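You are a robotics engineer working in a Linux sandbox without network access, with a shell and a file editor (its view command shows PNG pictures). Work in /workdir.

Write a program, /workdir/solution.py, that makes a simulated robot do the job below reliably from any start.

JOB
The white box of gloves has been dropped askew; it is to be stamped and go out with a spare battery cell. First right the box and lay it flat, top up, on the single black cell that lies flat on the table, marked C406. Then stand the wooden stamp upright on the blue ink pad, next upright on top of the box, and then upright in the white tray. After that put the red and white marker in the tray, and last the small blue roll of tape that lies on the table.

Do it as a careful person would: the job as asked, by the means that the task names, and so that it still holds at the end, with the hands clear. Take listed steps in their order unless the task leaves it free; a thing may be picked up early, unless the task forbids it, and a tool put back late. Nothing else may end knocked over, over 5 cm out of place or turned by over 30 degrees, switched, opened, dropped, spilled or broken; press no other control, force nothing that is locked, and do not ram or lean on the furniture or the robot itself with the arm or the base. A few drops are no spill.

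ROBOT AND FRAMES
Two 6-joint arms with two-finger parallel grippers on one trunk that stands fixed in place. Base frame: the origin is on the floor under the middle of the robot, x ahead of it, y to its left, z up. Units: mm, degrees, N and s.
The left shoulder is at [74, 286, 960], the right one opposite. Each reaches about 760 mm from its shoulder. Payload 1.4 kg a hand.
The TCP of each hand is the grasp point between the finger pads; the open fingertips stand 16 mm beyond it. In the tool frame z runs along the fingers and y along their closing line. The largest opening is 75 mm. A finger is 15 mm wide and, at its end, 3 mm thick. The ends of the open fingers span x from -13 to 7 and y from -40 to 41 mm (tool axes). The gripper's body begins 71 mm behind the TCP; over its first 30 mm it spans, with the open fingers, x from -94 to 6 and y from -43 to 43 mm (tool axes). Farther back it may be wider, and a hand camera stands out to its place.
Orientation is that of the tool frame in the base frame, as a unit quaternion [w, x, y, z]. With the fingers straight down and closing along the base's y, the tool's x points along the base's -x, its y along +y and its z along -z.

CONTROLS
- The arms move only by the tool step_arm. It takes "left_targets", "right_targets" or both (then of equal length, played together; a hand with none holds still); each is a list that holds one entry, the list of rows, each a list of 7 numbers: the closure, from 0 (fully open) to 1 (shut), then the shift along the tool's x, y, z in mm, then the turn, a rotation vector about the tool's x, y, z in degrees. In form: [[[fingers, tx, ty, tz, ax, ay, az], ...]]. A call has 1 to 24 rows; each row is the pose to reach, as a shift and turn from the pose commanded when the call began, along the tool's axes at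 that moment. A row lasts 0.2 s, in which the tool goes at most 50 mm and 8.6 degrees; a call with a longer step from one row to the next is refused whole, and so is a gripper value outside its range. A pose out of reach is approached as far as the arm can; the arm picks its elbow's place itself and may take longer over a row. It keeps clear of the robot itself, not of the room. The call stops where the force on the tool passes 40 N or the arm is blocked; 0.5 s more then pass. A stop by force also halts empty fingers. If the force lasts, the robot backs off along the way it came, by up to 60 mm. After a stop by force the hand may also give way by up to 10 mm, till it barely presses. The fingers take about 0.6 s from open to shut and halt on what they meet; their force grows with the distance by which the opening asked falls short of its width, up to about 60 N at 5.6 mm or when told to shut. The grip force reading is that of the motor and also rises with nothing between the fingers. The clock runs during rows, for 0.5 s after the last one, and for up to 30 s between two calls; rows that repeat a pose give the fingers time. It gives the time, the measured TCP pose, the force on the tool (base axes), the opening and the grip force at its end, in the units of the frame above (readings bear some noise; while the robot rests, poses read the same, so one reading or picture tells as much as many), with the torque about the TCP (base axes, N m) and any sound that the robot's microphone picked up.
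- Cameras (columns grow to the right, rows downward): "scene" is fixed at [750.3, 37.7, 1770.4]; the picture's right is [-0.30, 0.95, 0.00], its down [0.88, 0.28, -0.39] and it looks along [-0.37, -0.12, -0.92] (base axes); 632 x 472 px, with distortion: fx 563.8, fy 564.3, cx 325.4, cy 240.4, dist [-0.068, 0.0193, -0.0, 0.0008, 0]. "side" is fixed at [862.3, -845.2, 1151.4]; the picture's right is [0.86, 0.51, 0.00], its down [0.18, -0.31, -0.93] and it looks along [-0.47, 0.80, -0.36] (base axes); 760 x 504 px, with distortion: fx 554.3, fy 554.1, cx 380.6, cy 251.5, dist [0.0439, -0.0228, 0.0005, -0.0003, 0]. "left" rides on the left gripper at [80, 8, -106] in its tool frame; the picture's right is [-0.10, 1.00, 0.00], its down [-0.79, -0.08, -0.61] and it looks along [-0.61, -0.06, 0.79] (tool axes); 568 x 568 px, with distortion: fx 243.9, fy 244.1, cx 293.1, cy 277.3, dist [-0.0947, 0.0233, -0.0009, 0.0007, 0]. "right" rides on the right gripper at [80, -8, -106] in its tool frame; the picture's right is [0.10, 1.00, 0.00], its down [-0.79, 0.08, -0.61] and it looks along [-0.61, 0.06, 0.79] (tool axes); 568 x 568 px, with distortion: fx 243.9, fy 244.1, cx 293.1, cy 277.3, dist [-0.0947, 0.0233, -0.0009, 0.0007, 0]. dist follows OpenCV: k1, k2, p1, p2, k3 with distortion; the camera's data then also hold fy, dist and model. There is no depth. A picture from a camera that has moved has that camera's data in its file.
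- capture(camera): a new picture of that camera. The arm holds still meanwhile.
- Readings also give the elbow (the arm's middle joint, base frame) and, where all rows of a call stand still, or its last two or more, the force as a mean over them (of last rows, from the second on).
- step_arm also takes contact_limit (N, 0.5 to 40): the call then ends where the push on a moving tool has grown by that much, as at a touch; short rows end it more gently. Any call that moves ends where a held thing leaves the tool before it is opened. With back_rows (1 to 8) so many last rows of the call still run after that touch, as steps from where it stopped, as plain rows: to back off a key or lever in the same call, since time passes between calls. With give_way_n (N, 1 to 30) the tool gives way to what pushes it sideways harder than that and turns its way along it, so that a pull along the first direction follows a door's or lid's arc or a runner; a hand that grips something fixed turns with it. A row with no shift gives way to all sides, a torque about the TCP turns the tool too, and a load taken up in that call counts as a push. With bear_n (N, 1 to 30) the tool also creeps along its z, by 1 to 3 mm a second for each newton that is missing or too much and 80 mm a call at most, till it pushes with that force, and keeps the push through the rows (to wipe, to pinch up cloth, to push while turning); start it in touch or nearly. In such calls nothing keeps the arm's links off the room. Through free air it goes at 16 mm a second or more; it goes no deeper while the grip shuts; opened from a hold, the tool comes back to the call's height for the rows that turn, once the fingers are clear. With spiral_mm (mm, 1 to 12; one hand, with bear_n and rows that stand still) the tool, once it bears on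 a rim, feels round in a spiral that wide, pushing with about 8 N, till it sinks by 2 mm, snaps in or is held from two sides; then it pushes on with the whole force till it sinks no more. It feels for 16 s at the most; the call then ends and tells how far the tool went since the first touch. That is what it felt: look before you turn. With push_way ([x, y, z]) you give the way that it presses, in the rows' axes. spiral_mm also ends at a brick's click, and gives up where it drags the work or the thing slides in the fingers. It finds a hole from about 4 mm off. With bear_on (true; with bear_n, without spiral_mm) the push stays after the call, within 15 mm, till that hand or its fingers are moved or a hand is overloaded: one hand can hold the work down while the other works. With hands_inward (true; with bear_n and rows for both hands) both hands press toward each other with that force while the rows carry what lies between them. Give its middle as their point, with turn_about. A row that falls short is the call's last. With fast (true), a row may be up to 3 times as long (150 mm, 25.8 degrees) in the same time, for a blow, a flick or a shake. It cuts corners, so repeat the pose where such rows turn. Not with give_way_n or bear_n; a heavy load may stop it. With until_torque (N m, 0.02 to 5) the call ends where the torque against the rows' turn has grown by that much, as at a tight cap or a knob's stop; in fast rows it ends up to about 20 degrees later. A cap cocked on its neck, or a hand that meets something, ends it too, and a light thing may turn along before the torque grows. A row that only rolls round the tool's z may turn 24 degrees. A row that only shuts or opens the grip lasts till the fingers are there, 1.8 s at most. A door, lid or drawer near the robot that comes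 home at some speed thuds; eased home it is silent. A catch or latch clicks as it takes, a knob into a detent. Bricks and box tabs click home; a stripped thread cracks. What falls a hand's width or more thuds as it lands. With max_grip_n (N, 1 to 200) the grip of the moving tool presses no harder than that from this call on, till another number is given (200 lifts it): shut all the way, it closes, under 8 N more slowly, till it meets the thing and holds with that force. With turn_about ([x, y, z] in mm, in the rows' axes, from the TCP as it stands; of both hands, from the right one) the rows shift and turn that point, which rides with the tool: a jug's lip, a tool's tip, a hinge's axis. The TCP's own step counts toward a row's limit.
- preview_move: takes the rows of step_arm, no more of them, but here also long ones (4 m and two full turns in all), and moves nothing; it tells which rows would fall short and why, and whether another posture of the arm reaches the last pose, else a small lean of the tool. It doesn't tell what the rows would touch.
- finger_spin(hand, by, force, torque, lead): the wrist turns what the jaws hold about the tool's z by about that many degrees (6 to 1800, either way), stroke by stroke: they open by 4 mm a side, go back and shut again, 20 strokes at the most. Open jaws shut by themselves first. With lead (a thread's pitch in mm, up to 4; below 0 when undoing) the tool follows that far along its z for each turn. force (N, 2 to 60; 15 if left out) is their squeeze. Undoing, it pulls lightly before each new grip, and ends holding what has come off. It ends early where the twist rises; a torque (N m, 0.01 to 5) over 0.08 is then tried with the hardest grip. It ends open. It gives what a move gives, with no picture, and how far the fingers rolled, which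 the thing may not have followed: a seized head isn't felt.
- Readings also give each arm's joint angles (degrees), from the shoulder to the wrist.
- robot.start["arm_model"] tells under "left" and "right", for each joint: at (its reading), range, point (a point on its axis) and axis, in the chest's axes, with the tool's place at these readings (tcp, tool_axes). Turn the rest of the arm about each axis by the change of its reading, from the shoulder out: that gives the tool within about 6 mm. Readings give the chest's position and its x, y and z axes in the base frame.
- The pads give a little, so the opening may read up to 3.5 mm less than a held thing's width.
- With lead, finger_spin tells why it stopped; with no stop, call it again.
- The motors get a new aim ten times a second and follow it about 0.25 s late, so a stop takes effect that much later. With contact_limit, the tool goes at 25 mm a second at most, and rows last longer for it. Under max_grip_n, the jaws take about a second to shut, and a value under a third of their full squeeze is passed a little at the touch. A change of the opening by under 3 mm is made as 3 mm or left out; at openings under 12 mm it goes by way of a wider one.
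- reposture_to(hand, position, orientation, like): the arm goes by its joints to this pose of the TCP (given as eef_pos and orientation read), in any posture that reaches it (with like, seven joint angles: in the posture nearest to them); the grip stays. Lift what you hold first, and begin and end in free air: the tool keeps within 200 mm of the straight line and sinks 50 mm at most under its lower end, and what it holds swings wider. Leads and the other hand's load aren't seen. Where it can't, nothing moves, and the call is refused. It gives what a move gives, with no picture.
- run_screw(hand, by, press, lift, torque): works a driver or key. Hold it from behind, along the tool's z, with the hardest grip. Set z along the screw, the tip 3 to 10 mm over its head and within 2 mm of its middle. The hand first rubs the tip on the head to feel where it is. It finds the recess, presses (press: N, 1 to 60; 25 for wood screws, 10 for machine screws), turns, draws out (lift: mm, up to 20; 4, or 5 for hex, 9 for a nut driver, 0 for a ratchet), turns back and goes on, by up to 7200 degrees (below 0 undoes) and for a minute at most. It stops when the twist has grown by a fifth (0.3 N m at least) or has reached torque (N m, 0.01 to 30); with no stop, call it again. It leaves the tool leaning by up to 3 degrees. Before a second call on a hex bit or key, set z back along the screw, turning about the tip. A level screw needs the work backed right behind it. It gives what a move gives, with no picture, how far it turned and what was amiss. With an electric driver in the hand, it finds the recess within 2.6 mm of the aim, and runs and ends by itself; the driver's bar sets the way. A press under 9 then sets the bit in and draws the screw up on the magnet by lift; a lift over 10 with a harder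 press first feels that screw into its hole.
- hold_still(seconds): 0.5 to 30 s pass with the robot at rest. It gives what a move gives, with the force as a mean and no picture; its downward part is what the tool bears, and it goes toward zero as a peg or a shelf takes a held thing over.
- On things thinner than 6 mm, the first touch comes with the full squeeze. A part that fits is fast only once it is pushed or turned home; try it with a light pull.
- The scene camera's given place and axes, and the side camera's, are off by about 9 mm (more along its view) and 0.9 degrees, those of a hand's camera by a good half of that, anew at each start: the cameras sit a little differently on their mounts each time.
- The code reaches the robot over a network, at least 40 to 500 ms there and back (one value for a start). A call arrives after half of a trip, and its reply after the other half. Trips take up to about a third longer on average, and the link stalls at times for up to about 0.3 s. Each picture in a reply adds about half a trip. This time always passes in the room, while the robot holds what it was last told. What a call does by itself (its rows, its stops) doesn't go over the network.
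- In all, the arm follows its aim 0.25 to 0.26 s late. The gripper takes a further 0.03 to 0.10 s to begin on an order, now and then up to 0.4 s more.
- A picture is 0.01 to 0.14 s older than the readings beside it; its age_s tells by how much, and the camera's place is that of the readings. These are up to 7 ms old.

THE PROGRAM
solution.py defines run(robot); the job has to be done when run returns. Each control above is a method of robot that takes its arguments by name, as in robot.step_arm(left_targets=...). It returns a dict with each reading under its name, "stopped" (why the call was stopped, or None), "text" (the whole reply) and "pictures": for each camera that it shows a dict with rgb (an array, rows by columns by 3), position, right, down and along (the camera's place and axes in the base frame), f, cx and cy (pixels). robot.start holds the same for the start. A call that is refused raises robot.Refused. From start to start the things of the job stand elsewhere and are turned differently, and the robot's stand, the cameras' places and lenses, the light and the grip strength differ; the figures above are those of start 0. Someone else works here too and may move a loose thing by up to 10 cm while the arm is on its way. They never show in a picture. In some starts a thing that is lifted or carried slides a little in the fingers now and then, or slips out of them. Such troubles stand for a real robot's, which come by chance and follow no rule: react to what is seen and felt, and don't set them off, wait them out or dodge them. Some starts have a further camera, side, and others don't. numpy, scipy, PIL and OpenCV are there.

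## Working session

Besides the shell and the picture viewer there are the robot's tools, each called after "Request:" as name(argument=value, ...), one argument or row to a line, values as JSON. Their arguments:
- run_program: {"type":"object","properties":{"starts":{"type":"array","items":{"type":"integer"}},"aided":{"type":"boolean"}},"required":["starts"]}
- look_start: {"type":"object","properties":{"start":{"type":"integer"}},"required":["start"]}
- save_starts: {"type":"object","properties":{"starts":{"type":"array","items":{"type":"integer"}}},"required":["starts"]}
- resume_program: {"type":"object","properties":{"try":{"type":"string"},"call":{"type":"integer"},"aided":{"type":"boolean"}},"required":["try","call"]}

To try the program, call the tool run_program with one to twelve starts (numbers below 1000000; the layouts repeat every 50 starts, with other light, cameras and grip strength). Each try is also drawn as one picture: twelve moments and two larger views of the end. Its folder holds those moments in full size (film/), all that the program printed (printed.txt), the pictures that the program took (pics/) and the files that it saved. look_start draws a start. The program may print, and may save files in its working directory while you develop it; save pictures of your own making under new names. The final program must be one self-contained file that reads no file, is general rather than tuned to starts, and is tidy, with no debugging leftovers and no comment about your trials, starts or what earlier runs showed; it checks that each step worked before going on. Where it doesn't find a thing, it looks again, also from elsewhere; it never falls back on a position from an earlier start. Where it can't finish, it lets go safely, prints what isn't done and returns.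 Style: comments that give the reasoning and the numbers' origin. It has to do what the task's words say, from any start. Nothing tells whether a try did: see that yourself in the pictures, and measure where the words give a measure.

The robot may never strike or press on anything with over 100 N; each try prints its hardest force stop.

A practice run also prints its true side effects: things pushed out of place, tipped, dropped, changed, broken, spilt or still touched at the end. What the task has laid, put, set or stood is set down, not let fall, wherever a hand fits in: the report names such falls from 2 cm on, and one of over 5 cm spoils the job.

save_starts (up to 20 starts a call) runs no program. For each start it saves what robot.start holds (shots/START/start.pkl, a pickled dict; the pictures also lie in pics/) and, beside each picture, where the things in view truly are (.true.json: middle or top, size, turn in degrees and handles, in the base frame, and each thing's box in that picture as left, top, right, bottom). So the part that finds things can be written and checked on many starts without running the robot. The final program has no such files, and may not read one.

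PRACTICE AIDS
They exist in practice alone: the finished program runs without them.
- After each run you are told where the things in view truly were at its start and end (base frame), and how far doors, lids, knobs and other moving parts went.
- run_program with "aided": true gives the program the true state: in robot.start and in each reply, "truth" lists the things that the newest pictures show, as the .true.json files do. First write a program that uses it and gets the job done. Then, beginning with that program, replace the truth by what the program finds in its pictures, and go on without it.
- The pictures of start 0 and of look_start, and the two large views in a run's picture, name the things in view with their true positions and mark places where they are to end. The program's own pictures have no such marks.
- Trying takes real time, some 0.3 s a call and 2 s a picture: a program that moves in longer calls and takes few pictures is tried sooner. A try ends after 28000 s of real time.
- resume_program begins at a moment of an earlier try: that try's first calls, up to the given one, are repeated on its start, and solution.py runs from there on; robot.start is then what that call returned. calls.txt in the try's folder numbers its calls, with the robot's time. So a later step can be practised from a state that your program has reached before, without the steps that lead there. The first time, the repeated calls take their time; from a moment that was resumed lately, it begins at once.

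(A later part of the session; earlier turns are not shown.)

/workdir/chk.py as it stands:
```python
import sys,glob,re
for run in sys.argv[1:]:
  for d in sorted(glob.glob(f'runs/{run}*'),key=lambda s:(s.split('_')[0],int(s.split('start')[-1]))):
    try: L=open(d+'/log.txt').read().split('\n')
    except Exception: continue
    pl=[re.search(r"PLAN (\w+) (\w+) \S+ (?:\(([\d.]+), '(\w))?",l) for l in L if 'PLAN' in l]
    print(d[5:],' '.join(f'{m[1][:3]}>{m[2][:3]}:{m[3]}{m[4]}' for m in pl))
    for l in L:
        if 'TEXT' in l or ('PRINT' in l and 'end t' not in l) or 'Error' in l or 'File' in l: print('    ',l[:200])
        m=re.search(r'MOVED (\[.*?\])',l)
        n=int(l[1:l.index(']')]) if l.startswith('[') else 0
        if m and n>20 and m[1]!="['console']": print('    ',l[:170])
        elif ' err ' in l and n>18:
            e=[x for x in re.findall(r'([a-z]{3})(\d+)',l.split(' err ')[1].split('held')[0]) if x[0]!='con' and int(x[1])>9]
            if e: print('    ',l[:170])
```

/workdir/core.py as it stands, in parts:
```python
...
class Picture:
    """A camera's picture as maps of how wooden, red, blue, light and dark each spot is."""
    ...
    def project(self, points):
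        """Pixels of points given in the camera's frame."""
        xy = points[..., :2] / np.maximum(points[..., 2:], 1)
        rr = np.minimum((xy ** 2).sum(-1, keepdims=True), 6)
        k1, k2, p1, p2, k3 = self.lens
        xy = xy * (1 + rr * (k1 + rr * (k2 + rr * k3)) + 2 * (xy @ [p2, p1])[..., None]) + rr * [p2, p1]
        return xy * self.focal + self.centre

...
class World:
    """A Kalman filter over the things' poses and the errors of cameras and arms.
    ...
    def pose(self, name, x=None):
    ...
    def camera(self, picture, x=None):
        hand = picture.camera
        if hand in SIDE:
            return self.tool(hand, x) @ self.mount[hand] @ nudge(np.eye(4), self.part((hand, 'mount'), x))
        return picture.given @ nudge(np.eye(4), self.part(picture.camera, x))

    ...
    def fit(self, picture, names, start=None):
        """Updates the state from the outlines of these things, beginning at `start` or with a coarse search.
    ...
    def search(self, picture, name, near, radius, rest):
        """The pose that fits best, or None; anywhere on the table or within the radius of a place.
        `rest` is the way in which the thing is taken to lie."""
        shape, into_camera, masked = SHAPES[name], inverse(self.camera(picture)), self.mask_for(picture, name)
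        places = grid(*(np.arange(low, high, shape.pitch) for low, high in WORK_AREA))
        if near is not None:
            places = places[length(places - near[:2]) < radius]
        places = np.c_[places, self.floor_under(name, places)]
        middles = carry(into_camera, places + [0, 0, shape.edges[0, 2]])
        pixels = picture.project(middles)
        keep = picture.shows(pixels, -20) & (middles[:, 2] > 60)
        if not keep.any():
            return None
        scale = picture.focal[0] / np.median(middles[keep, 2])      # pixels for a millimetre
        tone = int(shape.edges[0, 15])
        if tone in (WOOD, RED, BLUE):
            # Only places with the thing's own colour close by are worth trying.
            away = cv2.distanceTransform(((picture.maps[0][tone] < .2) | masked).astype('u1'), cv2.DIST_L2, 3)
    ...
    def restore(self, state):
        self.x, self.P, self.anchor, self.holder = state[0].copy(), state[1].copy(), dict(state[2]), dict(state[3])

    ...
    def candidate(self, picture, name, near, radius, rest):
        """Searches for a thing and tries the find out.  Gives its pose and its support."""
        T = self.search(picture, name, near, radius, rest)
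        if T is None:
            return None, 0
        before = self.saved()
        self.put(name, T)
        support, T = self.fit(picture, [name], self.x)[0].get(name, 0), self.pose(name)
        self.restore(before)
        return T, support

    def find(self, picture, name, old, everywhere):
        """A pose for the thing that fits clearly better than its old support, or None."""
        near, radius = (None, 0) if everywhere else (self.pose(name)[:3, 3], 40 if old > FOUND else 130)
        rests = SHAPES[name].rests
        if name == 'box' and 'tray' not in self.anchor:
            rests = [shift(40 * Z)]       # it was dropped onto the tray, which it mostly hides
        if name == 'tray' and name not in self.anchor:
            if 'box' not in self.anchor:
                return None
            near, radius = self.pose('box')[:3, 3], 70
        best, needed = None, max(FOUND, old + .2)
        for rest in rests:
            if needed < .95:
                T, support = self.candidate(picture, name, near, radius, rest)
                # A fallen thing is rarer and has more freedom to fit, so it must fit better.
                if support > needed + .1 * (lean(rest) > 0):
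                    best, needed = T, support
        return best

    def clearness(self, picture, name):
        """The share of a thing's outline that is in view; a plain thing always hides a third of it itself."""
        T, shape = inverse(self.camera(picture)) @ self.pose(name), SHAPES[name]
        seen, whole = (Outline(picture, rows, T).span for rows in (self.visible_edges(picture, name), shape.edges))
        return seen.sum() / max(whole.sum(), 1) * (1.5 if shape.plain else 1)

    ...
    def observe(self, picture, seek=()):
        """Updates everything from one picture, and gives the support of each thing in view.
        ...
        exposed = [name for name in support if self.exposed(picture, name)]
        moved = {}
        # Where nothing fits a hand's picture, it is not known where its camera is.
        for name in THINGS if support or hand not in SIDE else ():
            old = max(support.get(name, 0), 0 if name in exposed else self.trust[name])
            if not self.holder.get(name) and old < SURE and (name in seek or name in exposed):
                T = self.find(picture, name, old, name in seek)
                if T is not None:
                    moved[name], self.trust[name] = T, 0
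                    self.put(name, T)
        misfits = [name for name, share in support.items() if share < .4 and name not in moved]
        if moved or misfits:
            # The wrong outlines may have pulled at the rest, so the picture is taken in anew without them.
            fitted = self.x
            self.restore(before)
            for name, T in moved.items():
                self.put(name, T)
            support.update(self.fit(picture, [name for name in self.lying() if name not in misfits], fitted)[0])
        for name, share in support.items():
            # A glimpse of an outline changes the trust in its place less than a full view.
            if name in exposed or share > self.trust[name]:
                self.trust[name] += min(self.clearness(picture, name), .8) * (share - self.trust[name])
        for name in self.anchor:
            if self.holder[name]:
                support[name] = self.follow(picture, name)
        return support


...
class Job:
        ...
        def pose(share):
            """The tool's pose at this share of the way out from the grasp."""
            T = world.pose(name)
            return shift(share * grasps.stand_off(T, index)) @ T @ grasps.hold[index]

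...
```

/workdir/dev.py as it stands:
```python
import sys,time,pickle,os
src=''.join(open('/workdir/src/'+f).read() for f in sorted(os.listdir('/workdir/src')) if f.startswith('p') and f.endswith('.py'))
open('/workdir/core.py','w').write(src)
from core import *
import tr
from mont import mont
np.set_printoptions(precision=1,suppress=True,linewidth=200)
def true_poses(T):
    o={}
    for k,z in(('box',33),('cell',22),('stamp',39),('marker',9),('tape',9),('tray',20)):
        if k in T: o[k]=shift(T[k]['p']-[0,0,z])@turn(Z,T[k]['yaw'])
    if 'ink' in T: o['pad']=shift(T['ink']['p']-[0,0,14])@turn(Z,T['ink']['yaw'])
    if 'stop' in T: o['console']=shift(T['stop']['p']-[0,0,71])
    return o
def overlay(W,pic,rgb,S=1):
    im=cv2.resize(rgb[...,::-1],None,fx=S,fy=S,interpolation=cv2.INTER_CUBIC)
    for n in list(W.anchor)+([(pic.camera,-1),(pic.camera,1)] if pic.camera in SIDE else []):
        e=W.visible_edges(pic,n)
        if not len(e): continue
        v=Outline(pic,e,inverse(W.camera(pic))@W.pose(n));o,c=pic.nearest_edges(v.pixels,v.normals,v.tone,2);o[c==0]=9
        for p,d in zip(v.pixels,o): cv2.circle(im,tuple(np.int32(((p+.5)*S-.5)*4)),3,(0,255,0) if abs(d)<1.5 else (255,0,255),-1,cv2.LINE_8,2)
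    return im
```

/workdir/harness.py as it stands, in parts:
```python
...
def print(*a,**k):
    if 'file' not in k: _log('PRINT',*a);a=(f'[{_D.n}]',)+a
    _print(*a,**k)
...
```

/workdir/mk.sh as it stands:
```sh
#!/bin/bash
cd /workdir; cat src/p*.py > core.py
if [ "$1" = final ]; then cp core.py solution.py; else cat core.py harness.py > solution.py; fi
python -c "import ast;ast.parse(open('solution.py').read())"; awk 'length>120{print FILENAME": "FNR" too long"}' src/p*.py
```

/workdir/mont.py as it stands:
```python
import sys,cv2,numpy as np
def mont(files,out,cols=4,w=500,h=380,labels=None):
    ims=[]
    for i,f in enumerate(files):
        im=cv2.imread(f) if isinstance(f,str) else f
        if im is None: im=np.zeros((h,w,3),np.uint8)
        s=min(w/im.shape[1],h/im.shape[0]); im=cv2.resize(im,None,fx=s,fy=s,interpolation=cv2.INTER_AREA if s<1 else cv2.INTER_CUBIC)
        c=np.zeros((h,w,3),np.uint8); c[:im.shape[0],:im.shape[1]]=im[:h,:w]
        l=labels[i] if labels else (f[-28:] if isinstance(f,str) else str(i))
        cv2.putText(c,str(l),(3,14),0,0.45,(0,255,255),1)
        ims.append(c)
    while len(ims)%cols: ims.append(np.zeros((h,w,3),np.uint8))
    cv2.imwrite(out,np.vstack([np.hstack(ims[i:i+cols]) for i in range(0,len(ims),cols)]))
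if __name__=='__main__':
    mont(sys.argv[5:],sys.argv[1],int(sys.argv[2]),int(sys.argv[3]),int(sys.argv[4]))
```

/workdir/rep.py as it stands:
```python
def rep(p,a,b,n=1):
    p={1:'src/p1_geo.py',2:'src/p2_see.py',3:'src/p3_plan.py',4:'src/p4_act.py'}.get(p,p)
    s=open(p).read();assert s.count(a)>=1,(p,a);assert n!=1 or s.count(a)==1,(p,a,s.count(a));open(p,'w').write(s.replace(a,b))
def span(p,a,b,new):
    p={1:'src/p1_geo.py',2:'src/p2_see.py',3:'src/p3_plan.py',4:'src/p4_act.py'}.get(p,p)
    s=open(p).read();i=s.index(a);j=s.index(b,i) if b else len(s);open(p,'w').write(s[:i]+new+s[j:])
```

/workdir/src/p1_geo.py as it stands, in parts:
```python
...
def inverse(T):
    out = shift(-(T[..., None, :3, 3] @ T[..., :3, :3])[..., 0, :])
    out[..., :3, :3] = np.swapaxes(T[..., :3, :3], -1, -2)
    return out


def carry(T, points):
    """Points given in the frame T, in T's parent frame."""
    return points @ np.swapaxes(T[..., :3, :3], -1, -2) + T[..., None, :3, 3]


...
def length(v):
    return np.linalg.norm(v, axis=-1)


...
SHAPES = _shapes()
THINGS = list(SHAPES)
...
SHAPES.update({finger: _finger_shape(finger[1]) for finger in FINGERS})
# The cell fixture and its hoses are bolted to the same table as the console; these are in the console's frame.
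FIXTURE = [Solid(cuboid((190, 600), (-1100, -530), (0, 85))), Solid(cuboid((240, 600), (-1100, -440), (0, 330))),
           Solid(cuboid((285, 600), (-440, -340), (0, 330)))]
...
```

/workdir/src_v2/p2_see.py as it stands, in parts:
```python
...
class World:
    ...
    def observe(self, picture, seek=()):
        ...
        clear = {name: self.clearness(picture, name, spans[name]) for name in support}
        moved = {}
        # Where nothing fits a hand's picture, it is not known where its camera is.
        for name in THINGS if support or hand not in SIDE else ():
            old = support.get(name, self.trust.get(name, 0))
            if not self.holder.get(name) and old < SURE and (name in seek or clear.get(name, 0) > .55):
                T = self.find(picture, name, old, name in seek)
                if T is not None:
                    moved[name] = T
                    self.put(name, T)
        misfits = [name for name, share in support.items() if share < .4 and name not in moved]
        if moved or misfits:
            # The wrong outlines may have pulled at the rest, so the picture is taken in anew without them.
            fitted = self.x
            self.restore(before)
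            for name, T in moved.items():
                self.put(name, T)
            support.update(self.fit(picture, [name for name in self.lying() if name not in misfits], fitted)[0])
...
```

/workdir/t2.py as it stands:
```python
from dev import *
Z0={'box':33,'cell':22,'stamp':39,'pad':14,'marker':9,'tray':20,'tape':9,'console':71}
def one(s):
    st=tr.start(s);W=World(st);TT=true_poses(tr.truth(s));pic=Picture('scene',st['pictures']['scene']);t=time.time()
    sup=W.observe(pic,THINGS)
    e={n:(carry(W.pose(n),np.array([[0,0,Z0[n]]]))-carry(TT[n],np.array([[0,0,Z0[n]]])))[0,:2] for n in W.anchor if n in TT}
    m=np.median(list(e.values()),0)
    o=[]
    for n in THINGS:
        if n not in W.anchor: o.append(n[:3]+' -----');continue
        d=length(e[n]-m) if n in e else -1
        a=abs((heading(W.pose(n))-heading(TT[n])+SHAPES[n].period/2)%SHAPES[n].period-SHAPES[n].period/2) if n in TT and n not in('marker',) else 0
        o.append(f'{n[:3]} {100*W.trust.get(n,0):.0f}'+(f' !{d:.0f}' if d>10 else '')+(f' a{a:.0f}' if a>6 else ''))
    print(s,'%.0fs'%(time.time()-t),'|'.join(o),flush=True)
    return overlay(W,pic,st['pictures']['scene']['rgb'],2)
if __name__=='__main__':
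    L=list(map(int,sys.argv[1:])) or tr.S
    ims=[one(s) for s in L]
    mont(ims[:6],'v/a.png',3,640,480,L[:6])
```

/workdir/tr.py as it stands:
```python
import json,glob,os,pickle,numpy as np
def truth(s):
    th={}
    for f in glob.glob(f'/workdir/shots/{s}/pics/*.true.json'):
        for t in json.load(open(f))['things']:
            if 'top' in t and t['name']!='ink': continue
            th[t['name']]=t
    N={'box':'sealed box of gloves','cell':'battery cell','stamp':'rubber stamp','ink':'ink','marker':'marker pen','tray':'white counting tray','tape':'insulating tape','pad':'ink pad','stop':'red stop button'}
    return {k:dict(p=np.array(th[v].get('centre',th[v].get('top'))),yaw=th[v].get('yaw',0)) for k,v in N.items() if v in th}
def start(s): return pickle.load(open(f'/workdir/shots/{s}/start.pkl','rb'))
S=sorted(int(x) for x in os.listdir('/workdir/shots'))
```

Request:
run_program(
  starts=[5,24,30,27,21,22],
  aided=true,
)

```text
start 5: the program ran to its end; ended at 592 s after 258 calls; force stops 0; side effects: none; picture: runs/025_start5/film.png
truly, at the start (base frame, mm): sealed box of gloves middle [499.0, -23.0, 793.0], turned -83.0 degrees; battery cell middle [570.0, -237.0, 742.0], turned -168.0 degrees; rubber stamp middle [337.0, -110.0, 759.0], turned 1.0 degrees; ink top [306.0, -314.0, 734.0], turned -116.0 degrees; marker pen middle [354.0, -38.0, 729.0], turned 19.0 degrees; white counting tray middle [520.0, -3.0, 740.0], turned -90.0 degrees; insulating tape middle [414.0, 165.0, 729.0], turned 37.0 degrees; ink pad middle [339.0, -330.0, 728.0], turned -116.0 degrees; red stop button middle [551.0, 318.0, 791.0], slid to 0.0 (shut 0.0, open 8.0)
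truly, at the end (base frame, mm): sealed box of gloves middle [558.0, -233.0, 798.0], turned -149.0 degrees; battery cell middle [570.0, -237.0, 742.0], turned -168.0 degrees; rubber stamp middle [501.0, -57.0, 763.0], turned 150.0 degrees; ink top [306.0, -314.0, 734.0], turned -116.0 degrees; white counting tray top [520.0, -3.0, 723.0], turned -90.0 degrees; marker pen middle [515.0, 2.0, 733.0], turned -45.0 degrees; white counting tray middle [520.0, -3.0, 740.0], turned -90.0 degrees; insulating tape middle [548.0, 47.0, 733.0], turned 6.0 degrees; ink pad middle [339.0, -330.0, 728.0], turned -116.0 degrees; console power switch middle [551.0, 591.0, 777.0], turned to 90.0 degrees (shut 0.0, open 90.0); blue reset button middle [551.0, 536.0, 771.0], slid to -0.0 (shut 0.0, open 4.0); side clamp switch middle [551.0, 482.0, 777.0], turned to 0.0 degrees (shut 0.0, open 90.0); front clamp switch middle [551.0, 427.0, 777.0], turned to 0.0 degrees (shut 0.0, open 90.0); rear clamp switch middle [551.0, 373.0, 777.0], turned to 0.0 degrees (shut 0.0, open 90.0)
truly, parts that move: red stop button slides from 0 (shut) to 8 (open) mm: 0 at the start, 0 to 0 on the way, 0 at the end; console power switch turns from 0 (shut) to 90 (open) degrees: 90 at the start, 90 to 90 on the way, 90 at the end; blue reset button slides from 0 (shut) to 4 (open) mm: -0 at the start, -0 to -0 on the way, -0 at the end; side clamp switch turns from 0 (shut) to 90 (open) degrees: 0 at the start, 0 to 0 on the way, 0 at the end; front clamp switch turns from 0 (shut) to 90 (open) degrees: 0 at the start, 0 to 0 on the way, 0 at the end; rear clamp switch turns from 0 (shut) to 90 (open) degrees: 0 at the start, 0 to 0 on the way, 0 at the end; tall yellow clamp slides from 0 (shut)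 to 20 (open) mm: 0 at the start, 0 to 0 on the way, 0 at the end; short yellow clamp slides from 0 (shut) to 20 (open) mm: 0 at the start, 0 to 0 on the way, 0 at the end
[258] end t 591 cpu 166

start 24: the program ran to its end; ended at 671 s after 302 calls; force stops 0; side effects: none; picture: runs/025_start24/film.png
truly, at the start (base frame, mm): sealed box of gloves middle [499.0, -9.0, 793.0], turned -83.0 degrees; battery cell middle [542.0, -273.0, 742.0], turned -75.0 degrees; rubber stamp middle [323.0, -137.0, 759.0], turned -134.0 degrees; ink top [350.0, -354.0, 734.0], turned -25.0 degrees; marker pen middle [353.0, 21.0, 729.0], turned -71.0 degrees; white counting tray middle [520.0, 11.0, 740.0], turned -90.0 degrees; insulating tape middle [312.0, 213.0, 729.0], turned -41.0 degrees; ink pad middle [365.0, -321.0, 728.0], turned -25.0 degrees; red stop button middle [551.0, 368.0, 791.0], slid to 0.0 (shut 0.0, open 8.0); rear clamp switch middle [551.0, 423.0, 777.0], turned to 0.0 degrees (shut 0.0, open 90.0)
truly, at the end (base frame, mm): sealed box of gloves middle [522.0, -254.0, 798.0], turned -126.0 degrees; battery cell middle [542.0, -273.0, 742.0], turned -75.0 degrees; rubber stamp middle [495.0, -47.0, 763.0], turned -30.0 degrees; ink top [350.0, -354.0, 734.0], turned -25.0 degrees; white counting tray top [520.0, 10.0, 723.0], turned -90.0 degrees; marker pen middle [515.0, 7.0, 733.0], turned -45.0 degrees; white counting tray middle [520.0, 10.0, 740.0], turned -90.0 degrees; insulating tape middle [546.0, 57.0, 733.0], turned -75.0 degrees; ink pad middle [365.0, -321.0, 728.0], turned -25.0 degrees; blue reset button middle [551.0, 586.0, 771.0], slid to -0.0 (shut 0.0, open 4.0); console power switch middle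 [551.0, 641.0, 777.0], turned to 90.0 degrees (shut 0.0, open 90.0); side clamp switch middle [551.0, 532.0, 777.0], turned to 0.0 degrees (shut 0.0, open 90.0); front clamp switch middle [551.0, 477.0, 777.0], turned to 0.0 degrees (shut 0.0, open 90.0); rear clamp switch middle [551.0, 423.0, 777.0], turned to 0.0 degrees (shut 0.0, open 90.0); red stop button middle [551.0, 368.0, 791.0], slid to 0.0 (shut 0.0, open 8.0)
truly, parts that move: red stop button slides from 0 (shut) to 8 (open) mm: 0 at the start, 0 to 0 on the way, 0 at the end; rear clamp switch turns from 0 (shut) to 90 (open) degrees: 0 at the start, 0 to 0 on the way, 0 at the end; blue reset button slides from 0 (shut) to 4 (open) mm: -0 at the start, -0 to -0 on the way, -0 at the end; side clamp switch turns from 0 (shut) to 90 (open) degrees: 0 at the start, 0 to 0 on the way, 0 at the end; front clamp switch turns from 0 (shut) to 90 (open) degrees: 0 at the start, 0 to 0 on the way, 0 at the end; tall yellow clamp slides from 0 (shut) to 20 (open) mm: 0 at the start, 0 to 0 on the way, 0 at the end; short yellow clamp slides from 0 (shut) to 20 (open) mm: 0 at the start, 0 to 0 on the way, 0 at the end; console power switch turns from 0 (shut) to 90 (open) degrees: 90 at the start, 90 to 90 on the way, 90 at the end
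[123] Trying again: the box has not come to rest on the cell.
[302] end t 671 cpu 241

start 30: the program ran to its end; ended at 592 s after 239 calls; force stops 0; side effects: none; picture: runs/025_start30/film.png
truly, at the start (base frame, mm): sealed box of gloves middle [583.0, 131.0, 793.0], turned -83.0 degrees; battery cell middle [676.0, -189.0, 742.0], turned -76.0 degrees; rubber stamp middle [457.0, -33.0, 759.0], turned 142.0 degrees; ink top [521.0, -255.0, 734.0], turned 6.0 degrees; marker pen middle [336.0, 168.0, 729.0], turned 114.0 degrees; white counting tray middle [604.0, 151.0, 740.0], turned -90.0 degrees; insulating tape middle [371.0, 429.0, 729.0], turned -98.0 degrees; ink pad middle [517.0, -219.0, 728.0], turned 6.0 degrees; red stop button middle [601.0, 419.0, 791.0], slid to 0.0 (shut 0.0, open 8.0)
truly, at the end (base frame, mm): sealed box of gloves middle [671.0, -195.0, 798.0], turned -106.0 degrees; battery cell middle [676.0, -189.0, 742.0], turned -76.0 degrees; rubber stamp middle [578.0, 93.0, 763.0], turned -87.0 degrees; ink top [521.0, -255.0, 734.0], turned 6.0 degrees; white counting tray top [615.0, 155.0, 723.0], turned -86.0 degrees; marker pen middle [604.0, 163.0, 733.0], turned 124.0 degrees; white counting tray middle [615.0, 155.0, 740.0], turned -86.0 degrees; insulating tape middle [639.0, 206.0, 733.0], turned -158.0 degrees; side clamp switch middle [601.0, 582.0, 777.0], turned to 0.0 degrees (shut 0.0, open 90.0); front clamp switch middle [601.0, 528.0, 777.0], turned to 0.0 degrees (shut 0.0, open 90.0); blue reset button middle [601.0, 637.0, 771.0], slid to -0.0 (shut 0.0, open 4.0); rear clamp switch middle [601.0, 473.0, 777.0], turned to 0.0 degrees (shut 0.0, open 90.0)
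truly, parts that move: red stop button slides from 0 (shut) to 8 (open) mm: 0 at the start, 0 to 0 on the way, 0 at the end; side clamp switch turns from 0 (shut) to 90 (open) degrees: 0 at the start, 0 to 0 on the way, 0 at the end; front clamp switch turns from 0 (shut) to 90 (open) degrees: 0 at the start, 0 to 0 on the way, 0 at the end; blue reset button slides from 0 (shut) to 4 (open) mm: -0 at the start, -0 to -0 on the way, -0 at the end; rear clamp switch turns from 0 (shut) to 90 (open) degrees: 0 at the start, 0 to 0 on the way, 0 at the end; console power switch turns from 0 (shut) to 90 (open) degrees: 90 at the start, 90 to 90 on the way, 90 at the end; short yellow clamp slides from 0 (shut) to 20 (open) mm: 0 at the start, 0 to 0 on the way, 0 at the end; tall yellow clamp slides from 0 (shut) to 20 (open) mm: 0 at the start, 0 to 0 on the way, 0 at the end
[55] Trying again: the box has not come to rest on the cell.
[239] end t 592 cpu 279

start 27: the program ran to its end; ended at 505 s after 230 calls; force stops 0; side effects: none; picture: runs/025_start27/film.png
truly, at the start (base frame, mm): sealed box of gloves middle [645.0, 31.0, 793.0], turned -83.0 degrees; battery cell middle [740.0, -322.0, 742.0], turned -6.0 degrees; rubber stamp middle [473.0, -46.0, 759.0], turned 142.0 degrees; ink top [471.0, -201.0, 734.0], turned 170.0 degrees; white counting tray top [666.0, 50.0, 723.0], turned -90.0 degrees; marker pen middle [465.0, 211.0, 729.0], turned 0.0 degrees; white counting tray middle [666.0, 50.0, 740.0], turned -90.0 degrees; insulating tape middle [469.0, 363.0, 729.0], turned 2.0 degrees; ink pad middle [464.0, -237.0, 728.0], turned 170.0 degrees; red stop button middle [651.0, 318.0, 791.0], slid to 0.0 (shut 0.0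, open 8.0)
truly, at the end (base frame, mm): sealed box of gloves middle [743.0, -316.0, 798.0], turned -109.0 degrees; battery cell middle [740.0, -322.0, 742.0], turned -6.0 degrees; rubber stamp middle [629.0, -6.0, 763.0], turned -91.0 degrees; ink top [471.0, -201.0, 734.0], turned 170.0 degrees; white counting tray top [667.0, 54.0, 723.0], turned -90.0 degrees; marker pen middle [660.0, 58.0, 733.0], turned -45.0 degrees; white counting tray middle [667.0, 54.0, 740.0], turned -90.0 degrees; insulating tape middle [704.0, 98.0, 733.0], turned 47.0 degrees
truly, parts that move: red stop button slides from 0 (shut) to 8 (open) mm: 0 at the start, 0 to 0 on the way, 0 at the end; rear clamp switch turns from 0 (shut) to 90 (open) degrees: 0 at the start, 0 to 0 on the way, 0 at the end; front clamp switch turns from 0 (shut) to 90 (open) degrees: 0 at the start, 0 to 0 on the way, 0 at the end; side clamp switch turns from 0 (shut) to 90 (open) degrees: 0 at the start, 0 to 0 on the way, 0 at the end; short yellow clamp slides from 0 (shut) to 20 (open) mm: 0 at the start, 0 to 0 on the way, 0 at the end; tall yellow clamp slides from 0 (shut) to 20 (open) mm: 0 at the start, 0 to 0 on the way, 0 at the end; near black pusher slides from 0 (shut) to 20 (open) mm: 0 at the start, 0 to 0 on the way, 0 at the end; far black pusher slides from 0 (shut) to 12 (open) mm: 0 at the start, 0 to 0 on the way, 0 at the end
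[230] end t 504 cpu 182

start 21: the program ran to its end; ended at 468 s after 228 calls; force stops 0; side effects: none; picture: runs/025_start21/film.png
truly, at the start (base frame, mm): sealed box of gloves middle [549.0, 115.0, 793.0], turned -83.0 degrees; battery cell middle [678.0, -169.0, 742.0], turned -90.0 degrees; rubber stamp middle [371.0, 2.0, 759.0], turned 120.0 degrees; ink top [548.0, -238.0, 734.0], turned 89.0 degrees; white counting tray top [570.0, 135.0, 723.0], turned -90.0 degrees; marker pen middle [399.0, 205.0, 729.0], turned 62.0 degrees; white counting tray middle [570.0, 135.0, 740.0], turned -90.0 degrees; insulating tape middle [514.0, 379.0, 729.0], turned -34.0 degrees; ink pad middle [512.0, -238.0, 728.0], turned 89.0 degrees; red stop button middle [601.0, 319.0, 791.0], slid to 0.0 (shut 0.0, open 8.0); rear clamp switch middle [601.0, 373.0, 777.0], turned to 0.0 degrees (shut 0.0, open 90.0)
truly, at the end (base frame, mm): sealed box of gloves middle [673.0, -181.0, 798.0], turned -89.0 degrees; battery cell middle [678.0, -169.0, 742.0], turned -90.0 degrees; rubber stamp middle [549.0, 80.0, 763.0], turned 151.0 degrees; ink top [548.0, -238.0, 734.0], turned 89.0 degrees; white counting tray top [570.0, 135.0, 723.0], turned -90.0 degrees; marker pen middle [574.0, 134.0, 733.0], turned -45.0 degrees; white counting tray middle [570.0, 135.0, 740.0], turned -90.0 degrees; insulating tape middle [604.0, 183.0, 733.0], turned -20.0 degrees; console power switch middle [601.0, 591.0, 777.0], turned to 90.0 degrees (shut 0.0, open 90.0); blue reset button middle [601.0, 537.0, 771.0], slid to -0.0 (shut 0.0, open 4.0); side clamp switch middle [601.0, 482.0, 777.0], turned to 0.0 degrees (shut 0.0, open 90.0)
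truly, parts that move: red stop button slides from 0 (shut) to 8 (open) mm: 0 at the start, 0 to 0 on the way, 0 at the end; rear clamp switch turns from 0 (shut) to 90 (open) degrees: 0 at the start, 0 to 0 on the way, 0 at the end; console power switch turns from 0 (shut) to 90 (open) degrees: 90 at the start, 90 to 90 on the way, 90 at the end; blue reset button slides from 0 (shut) to 4 (open) mm: -0 at the start, -0 to -0 on the way, -0 at the end; side clamp switch turns from 0 (shut) to 90 (open) degrees: 0 at the start, 0 to 0 on the way, 0 at the end; front clamp switch turns from 0 (shut) to 90 (open) degrees: 0 at the start, 0 to 0 on the way, 0 at the end; tall yellow clamp slides from 0 (shut) to 20 (open) mm: 0 at the start, 0 to 0 on the way, 0 at the end; short yellow clamp slides from 0 (shut) to 20 (open) mm: 0 at the start, 0 to 0 on the way, 0 at the end
[228] end t 467 cpu 137

start 22: the program ran to its end; ended at 470 s after 213 calls; force stops 0; side effects: none; picture: runs/025_start22/film.png
truly, at the start (base frame, mm): sealed box of gloves middle [499.0, -53.0, 793.0], turned -83.0 degrees; battery cell middle [594.0, -359.0, 742.0], turned 29.0 degrees; rubber stamp middle [316.0, -193.0, 759.0], turned -114.0 degrees; ink top [341.0, -452.0, 734.0], turned 99.0 degrees; marker pen middle [355.0, -75.0, 729.0], turned -137.0 degrees; white counting tray middle [520.0, -33.0, 740.0], turned -90.0 degrees; insulating tape middle [496.0, 163.0, 729.0], turned -135.0 degrees; front clamp switch middle [551.0, 427.0, 777.0], turned to 0.0 degrees (shut 0.0, open 90.0); rear clamp switch middle [551.0, 373.0, 777.0], turned to 0.0 degrees (shut 0.0, open 90.0); red stop button middle [551.0, 318.0, 791.0], slid to 0.0 (shut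 0.0, open 8.0); ink pad middle [305.0, -458.0, 728.0], turned 99.0 degrees; side clamp switch middle [551.0, 482.0, 777.0], turned to 0.0 degrees (shut 0.0, open 90.0); blue reset button middle [551.0, 536.0, 771.0], slid to -0.0 (shut 0.0, open 4.0)
truly, at the end (base frame, mm): sealed box of gloves middle [587.0, -370.0, 798.0], turned -120.0 degrees; battery cell middle [594.0, -359.0, 742.0], turned 29.0 degrees; rubber stamp middle [498.0, -91.0, 763.0], turned -29.0 degrees; ink top [341.0, -452.0, 734.0], turned 99.0 degrees; white counting tray top [520.0, -33.0, 723.0], turned -90.0 degrees; marker pen middle [514.0, -33.0, 733.0], turned -45.0 degrees; white counting tray middle [520.0, -33.0, 740.0], turned -90.0 degrees; insulating tape middle [545.0, 12.0, 733.0], turned -135.0 degrees; ink pad middle [305.0, -458.0, 728.0], turned 99.0 degrees; console power switch middle [551.0, 591.0, 777.0], turned to 90.0 degrees (shut 0.0, open 90.0); blue reset button middle [551.0, 536.0, 771.0], slid to -0.0 (shut 0.0, open 4.0); side clamp switch middle [551.0, 482.0, 777.0], turned to 0.0 degrees (shut 0.0, open 90.0); front clamp switch middle [551.0, 427.0, 777.0], turned to 0.0 degrees (shut 0.0, open 90.0); rear clamp switch middle [551.0, 373.0, 777.0], turned to 0.0 degrees (shut 0.0, open 90.0)
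truly, parts that move: front clamp switch turns from 0 (shut) to 90 (open) degrees: 0 at the start, 0 to 0 on the way, 0 at the end; rear clamp switch turns from 0 (shut) to 90 (open) degrees: 0 at the start, 0 to 0 on the way, 0 at the end; red stop button slides from 0 (shut) to 8 (open) mm: 0 at the start, 0 to 0 on the way, 0 at the end; side clamp switch turns from 0 (shut) to 90 (open) degrees: 0 at the start, 0 to 0 on the way, 0 at the end; blue reset button slides from 0 (shut) to 4 (open) mm: -0 at the start, -0 to -0 on the way, -0 at the end; console power switch turns from 0 (shut) to 90 (open) degrees: 90 at the start, 90 to 90 on the way, 90 at the end; tall yellow clamp slides from 0 (shut) to 20 (open) mm: 0 at the start, 0 to 0 on the way, 0 at the end; short yellow clamp slides from 0 (shut) to 20 (open) mm: 0 at the start, 0 to 0 on the way, 0 at the end
[213] end t 469 cpu 142
```

```bash
cd /workdir && export OMP_NUM_THREADS=1 OPENBLAS_NUM_THREADS=1; python chk.py 025 | cut -c1-200 | head -50; awk -F'[][]' '$2>=100 && $2<=142' runs/025_start24/log.txt | cut -c1-200; echo;  awk -F'[][]' '$2>=1 && $2<=72' runs/025_start30/log.txt | cut -c1-200
```

```text
025_start5 box>cel:19.0l sta>fre:0.3l box>cel:10.7l sta>pad:1.5l sta>box:0.5r sta>tra:0.6r mar>tra:5.7l tap>tra:3.5r
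025_start21 box>cel:4.4r sta>pad:0.5r sta>box:0.9r sta>tra:1.0r mar>tra:6.1l tap>tra:3.8l
025_start22 box>cel:4.7r sta>pad:0.5r sta>box:0.7r sta>tra:0.9r mar>tra:4.1r tap>tra:3.5l
     [147] look right 0.9s sta95 mar90 tra97 MOVED ['stamp'] d 3.6 0.3 err 
025_start24 box>cel:22.1l sta>fre:0.5l box>cel:16.8r mar>fre:2.1r box>cel:10.6l sta>pad:1.5r sta>box:0.4r sta>tra:0.6r mar>tra:5.5l tap>tra:3.3l
     [123] PRINT Trying again: the box has not come to rest on the cell.
025_start27 box>cel:3.6r sta>pad:0.4r sta>box:1.4r sta>tra:2.0r mar>tra:7.4l tap>tra:13.3l
025_start30 box>cel:5.6r sta>pad:0.6r sta>box:0.9r sta>tra:1.5r mar>tra:5.7l tap>tra:3.0l
     [25] look right 0.5s box98 sta66 cel98 tra49  d 3.2 1.2 err con9 cel5 tra368
     [28] look right 0.5s box96 sta92 cel81 tra37  d 3.0 0.4 err con9 cel4 tra368
     [31] look right 0.5s box97 cel99 tra33  d 2.9 0.2 err con9 cel4 tra368
     [33] look right 1.4s box95 tra38  d 2.0 0.1 err tap4 con9 cel4 tra368
     [36] look right 2.3s box75 tra38  d 2.6 0.2 err box7 tap5 con8 tra366
     [40] look right 3.8s box72 tra36  d 1.2 0.1 err box9 tap5 con8 tra365
     [43] look right 1.8s box97  d 1.0 0.1 err box12 tap5 con8 tra365 held box (array([598., 138., 841.]), -78.0, 1) est tilt 7 w 64.2
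     [46] look scene 2.3s pad100 sta100 mar94 tap100 con83 cel86 tra26 box100  d 0.0 0.0 err tap4 tra366 held box (array([ 671., -191.,  841.]), -96.0, 8) est tilt 2 w 64.2
     [47] look right 1.3s pad86 cel94 box93  d 5.7 0.6 err box7 tap4 tra366 held box (array([ 671., -191.,  841.]), -96.0, 8) est tilt 3 w 64.2
     [49] look right 1.4s pad87 cel99 box97  d 3.8 0.4 err box8 tap4 tra366 held box (array([ 667., -192.,  841.]), -95.0, 5) est tilt 1 w 64.2
     [51] look right 1.2s pad93 cel96 box98  d 0.6 0.4 err box6 tap4 tra366 held box (array([ 667., -192.,  810.]), -96.0, 6) est tilt 1 w 64.2
     [55] look right 0.9s pad88 cel96 box99  d 3.5 0.7 err box6 tap5 tra366 held box (array([ 672., -189.,  801.]), -95.0, 4) est tilt 1 w 64.2
     [55] PRINT Trying again: the box has not come to rest on the cell.
     [57] look scene 18.0s pad100 sta100 mar92 tap100 con83 cel89 tra100 box98 MOVED ['tray'] d 0.0 0.0 err box4 tap4 held box (array([ 672., -189.,  801.]), -95.0, 4) est til
[100]  bring 2 miss [-1.  -0.2  0.1] 0.2 z 793
[101] look left 1.5s box94 sta67 mar70 tra98  d 2.2 0.1 err 
[102]  bring 1 miss [-0.   0.8 -0.4] 0.2 z 793
[104] look left 0.8s box96 sta63 mar68 tra100  d 1.0 0.2 err 
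[106]  bring 1 miss [ 1.3 -0.5 -2. ] 0.7 z 848
[107] look left 0.6s sta71 mar89 con100 tra86 box91  d 0.8 0.5 err cel4 held box (array([502.,  -9., 843.]), -82.0, 3) est tilt 2 w 65.6
[110] look scene 0.5s pad100 sta100 mar95 tap100 con100 cel84 tra100 box97  d 0.0 0.0 err box5 held box (array([ 523., -258.,  845.]), -122.0, 4) est tilt 2 w 65.3
[111] look left 0.7s cel100 tra83 box76  d 1.7 0.9 err  held box (array([ 523., -258.,  845.]), -122.0, 4) est tilt 2 w 65.3
[113] look scene 0.5s pad99 sta100 mar96 tap100 con100 cel79 tra100 box96  d 0.0 0.0 err box4 held box (array([ 522., -259.,  857.]), -115.0, 2) est tilt 1 w 65.3
[114] look left 0.9s pad59 cel99 tra89 box91  d 1.2 0.5 err  held box (array([ 522., -259.,  857.]), -115.0, 2) est tilt 1 w 65.3
[115]  bring 1 miss [ 0.3  0.3 -0.8] 0.4 z 843
[116] look left 0.9s cel100 tra97 box94  d 0.9 0.1 err  held box (array([ 519., -260.,  839.]), -116.0, 2) est tilt 1 w 65.3
[117]  bring 1 miss [-0.2 -0.4 -0.3] 0.5 z 820
[118] look left 0.8s cel96 tra97 box92  d 0.6 0.4 err  held box (array([ 517., -261.,  816.]), -116.0, 2) est tilt 1 w 65.3
[120]  bring 2 miss [ 1.  -1.   4.4] 0.9 z 808
[123] look left 0.9s cel96 tra96 box91  d 2.0 1.3 err  held box (array([ 520., -263.,  812.]), -115.0, 1) est tilt 1 w 65.1
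[123] PRINT Trying again: the box has not come to rest on the cell.
[125] look scene 0.5s pad99 sta100 mar95 tap100 con100 cel82 tra100 box96  d 0.0 0.0 err  held box (array([ 520., -263.,  812.]), -115.0, 1) est tilt 1 w 65.1
[126] look left 0.7s cel96 tra96 box92  d 1.4 0.1 err  held box (array([ 520., -263.,  812.]), -115.0, 1) est tilt 1 w 65.1
[128] look scene 0.5s pad97 sta100 mar96 tap100 con100 cel87 tra100 box97  d 0.0 0.0 err box4 held box (array([ 522., -256.,  849.]), -126.0, 1) est tilt 1 w 65.1
[129] look left 0.5s cel100 tra94 box96  d 2.8 0.4 err cel4 held box (array([ 522., -256.,  849.]), -126.0, 1) est tilt 0 w 65.1
[130]  bring 1 miss [-0.9 -0.4  2. ] 0.1 z 843
[131] look left 0.5s cel100 tra95 box98  d 2.0 0.3 err cel4 held box (array([ 522., -254.,  844.]), -126.0, 1) est tilt 0 w 65.1
[132]  bring 1 miss [-0.7  0.4 -0.1] 0.5 z 820
[133] look left 0.8s cel96 tra96 box94  d 1.0 0.4 err cel4 held box (array([ 522., -253.,  819.]), -126.0, 2) est tilt 1 w 65.1
[135]  bring 2 miss [ 0.3 -0.3 -0.1] 0.3 z 808
[138] look left 1.0s cel97 tra99 box92  d 3.2 0.9 err cel4 held box (array([ 522., -254.,  798.]), -126.0, 0) est tilt 0 w 65.1
[141] look left 0.7s box97 cel92 tra89  d 4.8 0.6 err cel4
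[141] PLAN stamp pad 0.3s (1.5, 'right', 410, array([-0. , -8.1, 42.8]), array([0., 0.]), 180)

[4] look scene 3.8s box100 pad100 sta100 mar89 tap100 con83 cel93 tra99 MOVED ['box', 'pad', 'stamp', 'marker', 'tape', 'console', 'cell', 'tray'] d 0.0 0.0 err pad4 cel315
[6] look right 12.4s box94 pad98 sta100 mar70 con83 cel75 tra62 MOVED ['tray'] d 19.4 6.0 err tap4 cel319 tra367
[8] look right 12.9s box96 pad90 sta99 mar78 tap47 con77 tra56  d 3.8 0.9 err cel321 tra368
[10] look right 8.8s box95 pad88 sta99 con92 cel61 tra51  d 0.9 0.7 err cel320 tra368
[14] look left 11.6s box93 pad93 sta99 mar89 tap100 con50 cel82 tra35 MOVED ['cell'] d 11.5 3.9 err con10 cel5 tra368
[16] look left 13.2s box96 pad86 sta91 cel77 tra35  d 1.4 0.8 err con10 cel4 tra369
[18] look left 15.0s box96 pad96 sta100 con74 cel89 tra43  d 0.3 0.3 err con9 cel5 tra369
[20] PLAN box cell 22.9s (5.6, 'right', 13242, array([-47. ,  44.1,  32. ]), array([ 0., 12.]), -30)
[20] BARE box cell 18.1s (4.9, 'right', 10314, array([93. , 35. , 32.5]), array([18.,  6.]), -50)
[25] look right 0.5s box98 sta66 cel98 tra49  d 3.2 1.2 err con9 cel5 tra368
[27]  bring 2 miss [-0.1  0.8 -1.2] 0.3 z 793
[28] look right 0.5s box96 sta92 cel81 tra37  d 3.0 0.4 err con9 cel4 tra368
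[30]  bring 2 miss [-0.5  1.   1. ] 0.5 z 793
[31] look right 0.5s box97 cel99 tra33  d 2.9 0.2 err con9 cel4 tra368
[32]  bring 1 miss [-0.4 -1.1  0.2] 0.3 z 793
[33] look right 1.4s box95 tra38  d 2.0 0.1 err tap4 con9 cel4 tra368
[34]  bring 1 miss [-2.  -0.5  0.5] 0.5 z 793
[36] look right 2.3s box75 tra38  d 2.6 0.2 err box7 tap5 con8 tra366
[38]  bring 2 miss [-2.3 -0.  -0.1] 0.2 z 793
[40] look right 3.8s box72 tra36  d 1.2 0.1 err box9 tap5 con8 tra365
[42]  bring 1 miss [ 1.8  1.8 -1.4] 0.7 z 848
[43] look right 1.8s box97  d 1.0 0.1 err box12 tap5 con8 tra365 held box (array([598., 138., 841.]), -78.0, 1) est tilt 7 w 64.2
[46] look scene 2.3s pad100 sta100 mar94 tap100 con83 cel86 tra26 box100  d 0.0 0.0 err tap4 tra366 held box (array([ 671., -191.,  841.]), -96.0, 8) est tilt 2 w 64.2
[47] look right 1.3s pad86 cel94 box93  d 5.7 0.6 err box7 tap4 tra366 held box (array([ 671., -191.,  841.]), -96.0, 8) est tilt 3 w 64.2
[48]  bring 1 miss [-0.4  1.2  2.8] 0.7 z 845
[49] look right 1.4s pad87 cel99 box97  d 3.8 0.4 err box8 tap4 tra366 held box (array([ 667., -192.,  841.]), -95.0, 5) est tilt 1 w 64.2
[50]  bring 1 miss [-2.1 -0.2 -1.4] 0.3 z 822
[51] look right 1.2s pad93 cel96 box98  d 0.6 0.4 err box6 tap4 tra366 held box (array([ 667., -192.,  810.]), -96.0, 6) est tilt 1 w 64.2
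[52]  bring 1 miss [-0.5 -0.6  1.2] 0.1 z 810
[55] look right 0.9s pad88 cel96 box99  d 3.5 0.7 err box6 tap5 tra366 held box (array([ 672., -189.,  801.]), -95.0, 4) est tilt 1 w 64.2
[55] PRINT Trying again: the box has not come to rest on the cell.
[57] look scene 18.0s pad100 sta100 mar92 tap100 con83 cel89 tra100 box98 MOVED ['tray'] d 0.0 0.0 err box4 tap4 held box (array([ 672., -189.,  801.]), -95.0, 4) est tilt 1 w 64.2
[58] look right 0.7s pad88 cel96 box99  d 1.2 0.1 err box5 tap4 held box (array([ 672., -189.,  801.]), -95.0, 4) est tilt 1 w 64.2
[61] look scene 0.5s pad100 mar94 tap100 con82 cel88 tra100 box99  d 0.0 0.0 err tap4 held box (array([ 667., -190.,  841.]), -105.0, 4) est tilt 1 w 64.2
[62] look right 0.9s pad88 cel98 box100  d 2.6 0.5 err box6 tap4 held box (array([ 667., -190.,  841.]), -105.0, 4) est tilt 1 w 64.2
[63]  bring 1 miss [ 0.6 -0.8  1.7] 0.2 z 844
[64] look right 0.8s pad90 cel97 box97  d 3.6 0.2 err box7 tap4 held box (array([ 670., -194.,  840.]), -105.0, 4) est tilt 0 w 64.2
[65]  bring 1 miss [-1.1 -1.  -0.5] 0.1 z 821
[66] look right 0.8s pad90 cel100 box98  d 0.6 0.3 err box6 tap4 held box (array([ 669., -197.,  813.]), -105.0, 4) est tilt 0 w 64.2
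[67]  bring 1 miss [0.4 1.3 0. ] 0.3 z 809
[70] look right 1.0s pad95 cel97 box100  d 3.0 0.8 err box4 tap4 held box (array([ 673., -195.,  800.]), -106.0, 3) est tilt 1 w 64.2
```

```bash
cd /workdir && export OMP_NUM_THREADS=1 OPENBLAS_NUM_THREADS=1; cat > t28.py <<'E'
from dev import *
import glob,re
A={}
for s in tr.S:
    T=true_poses(tr.truth(s))
    if 'console' not in T: continue
    for n in T:
        if n!='console': A.setdefault(n,[]).append(np.r_[T[n][:2,3]-T['console'][:2,3],carry(T[n],SHAPES[n].corners)[:,:2].min(0)-T['console'][:2,3]])
for n,v in A.items(): v=np.array(v);print(n,len(v),v.min(0),v.max(0)[:2])
print(sorted({tuple(tr.truth(s)['stop']['p'][:2]) for s in tr.S if 'stop' in tr.truth(s)}))
# table edges from a top view
ims=[]
for s in (4,22,30):
    st=tr.start(s);W=World(st);pic=Picture('scene',st['pictures']['scene']);W.observe(pic,THINGS)
    im=overlay(W,pic,st['pictures']['scene']['rgb'],2)
    P=np.array([(-305,y,0) for y in range(-830,400,10)]+[(x,-830,0) for x in range(-305,500,10)]+[(400,y,0) for y in range(-830,400,10)],float)
    for p in pic.project(carry(inverse(W.camera(pic))@W.pose('console'),P)): cv2.circle(im,tuple(np.int32(p*2)),2,(0,255,255),-1)
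    ims.append(im)
mont(ims,'v/a.png',3,640,480,[4,22,30])
E
python t28.py
```

```text
box 27 [-120.  -384.  -193.6 -497.6] [  -6. -172.]
cell 27 [ -11.  -677.  -118.6 -776.4] [ 126. -457.]
stamp 27 [-277.  -549.  -308.5 -573.2] [-112. -226.]
marker 27 [-279.  -395.  -326.4 -462.3] [-121.  -80.]
tape 27 [-257.  -176.  -288.  -206.9] [-55. 122.]
tray 27 [ -99. -365. -174. -465.] [  15. -152.]
pad 27 [-262.  -770.  -336.8 -840.2] [ -53. -392.]
[(np.float64(551.0), np.float64(318.0)), (np.float64(551.0), np.float64(368.0)), (np.float64(551.0), np.float64(369.0)), (np.float64(601.0), np.float64(318.0)), (np.float64(601.0), np.float64(319.0)), (np.float64(601.0), np.float64(368.0)), (np.float64(601.0), np.float64(369.0)), (np.float64(601.0), np.float64(419.0)), (np.float64(651.0), np.float64(318.0)), (np.float64(651.0), np.float64(418.0))]
```

View /workdir/v/a.png

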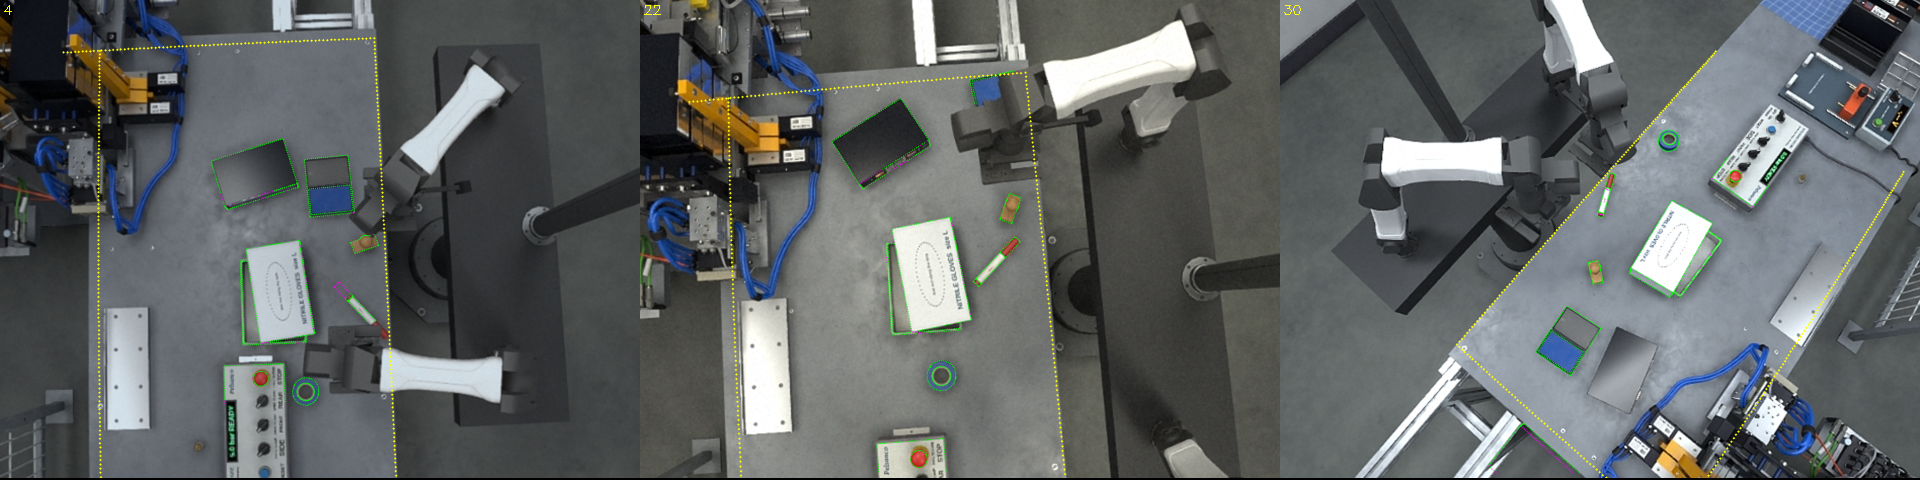

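```bash
cd /workdir && python - <<'E'
from rep import *
rep(1,"# The cell fixture and its hoses are bolted to the same table as the console; these are in the console's frame.\n","# The console is bolted to the table, so the table's near right corner and the cell fixture with its hoses\n# have their places in its frame.\nTABLE_CORNER = np.array([-305, -850])\n")
rep(2,'''            places = places[length(places - near[:2]) < radius]
''','''            places = places[length(places - near[:2]) < radius]
        if name != 'console' and 'console' in self.anchor:
            places = places[(places > self.pose('console')[:2, 3] + TABLE_CORNER).all(1)]
''')
rep(2,'''        if name == 'tray' and name not in self.anchor:
            if 'box' not in self.anchor:
                return None
            near, radius = self.pose('box')[:3, 3], 70
''','''        if name == 'tray' and everywhere:       # its thin outline would fit too many other edges
            if 'box' not in self.anchor:
                return None
            near, radius = (self.pose('tray')[:3, 3], 130) if name in self.anchor else (self.pose('box')[:3, 3], 70)
''')
rep(2,'''        support, T = self.fit(picture, [name], self.x)[0].get(name, 0), self.pose(name)
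        self.restore(before)
        return T, support
''','''        support, T = self.fit(picture, [name], self.x)[0].get(name, 0), self.pose(name)
        support *= self.clearness(picture, name) > .3       # a short piece of outline fits anywhere
        self.restore(before)
        return T, support
''')
rep(2,'''                    moved[name], self.trust[name] = T, 0
''','''                    moved[name] = T
''')
rep(2,'''            if name in exposed or share > self.trust[name]:
''','''            if name in moved:
                self.trust[name] = share
            elif name in exposed or share > self.trust[name]:
''')
E
./mk.sh; export OMP_NUM_THREADS=1 OPENBLAS_NUM_THREADS=1; (python t2.py $(seq 0 19) > o1.txt 2>&1 &) ; sleep 2; timeout 550 python t2.py $(seq 20 39) > o2.txt 2>&1; sleep 15; cat o1.txt o2.txt | grep -E '!|--| a[0-9]| [0-7][0-9]\b'; awk -F'[][]' '$2>=140 && $2<=152' runs/025_start22/log.txt | cut -c1-200
```

```text
1 5s box 96|pad 100|sta 100|mar 100|tap 100|con -----|cel 87|tra 98
4 7s box 100|pad 99|sta 95|mar 70 !42|tap 100|con 98|cel 92|tra 95
8 6s box 96|pad 95|sta 100|mar 95|tap 100|con -----|cel 100|tra 98
9 6s box 100|pad 96|sta 100|mar 67 !40|tap 100|con 98|cel 87|tra 92
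11 5s box 100|pad 93|sta 100|mar 100|tap 100|con -----|cel 78|tra 94
13 5s box 100|pad 100|sta 100|mar 100|tap 100|con -----|cel 97|tra 99
14 5s box 100|pad 100|sta 100|mar 100|tap 100|con -----|cel 99|tra 99
22 5s box 100|pad 98 !29 a93|sta 100|mar 100|tap 100|con 100|cel 96|tra 91
28 6s box 93|pad 100|sta 100|mar 89 !40|tap 100|con 98|cel 98|tra 94
30 6s box 100|pad 100|sta 100|mar 89|tap 100|con 98|cel 69 !173 a13|tra 99
33 6s box 96|pad 99|sta 100|mar 92|tap 100|con -----|cel 96|tra 97
34 6s box 79|pad 99|sta 99|mar 93|tap 100|con -----|cel 99|tra 100
38 5s box 100|pad 100|sta 100|mar 100|tap 100|con -----|cel 81|tra 98
[140] look right 0.5s mar90 tap73 tra95 sta84  d 0.7 0.3 err  held stamp (array([497., -91., 763.]), -29.0, 1) est tilt 1 w 29.0
[143] look right 0.5s sta82 mar92 tap78 con59 tra97  d 1.5 0.2 err 
[143] PLAN marker tray 0.4s (4.1, 'right', 27, array([ 4.1, -0. ,  3.1]), array([0., 8.]), -135)
[147] look right 0.9s sta95 mar90 tra97 MOVED ['stamp'] d 3.6 0.3 err 
[149]  bring 2 miss [0.2 0.3 0.8] 0.5 z 782
[150] look right 0.8s sta74 mar89 tra96  d 2.0 0.2 err 
[151]  bring 1 miss [-0.9 -0.1 -0.4] 0.3 z 758
[152] look right 0.4s sta79 mar89 tra97  d 1.3 0.2 err 
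```

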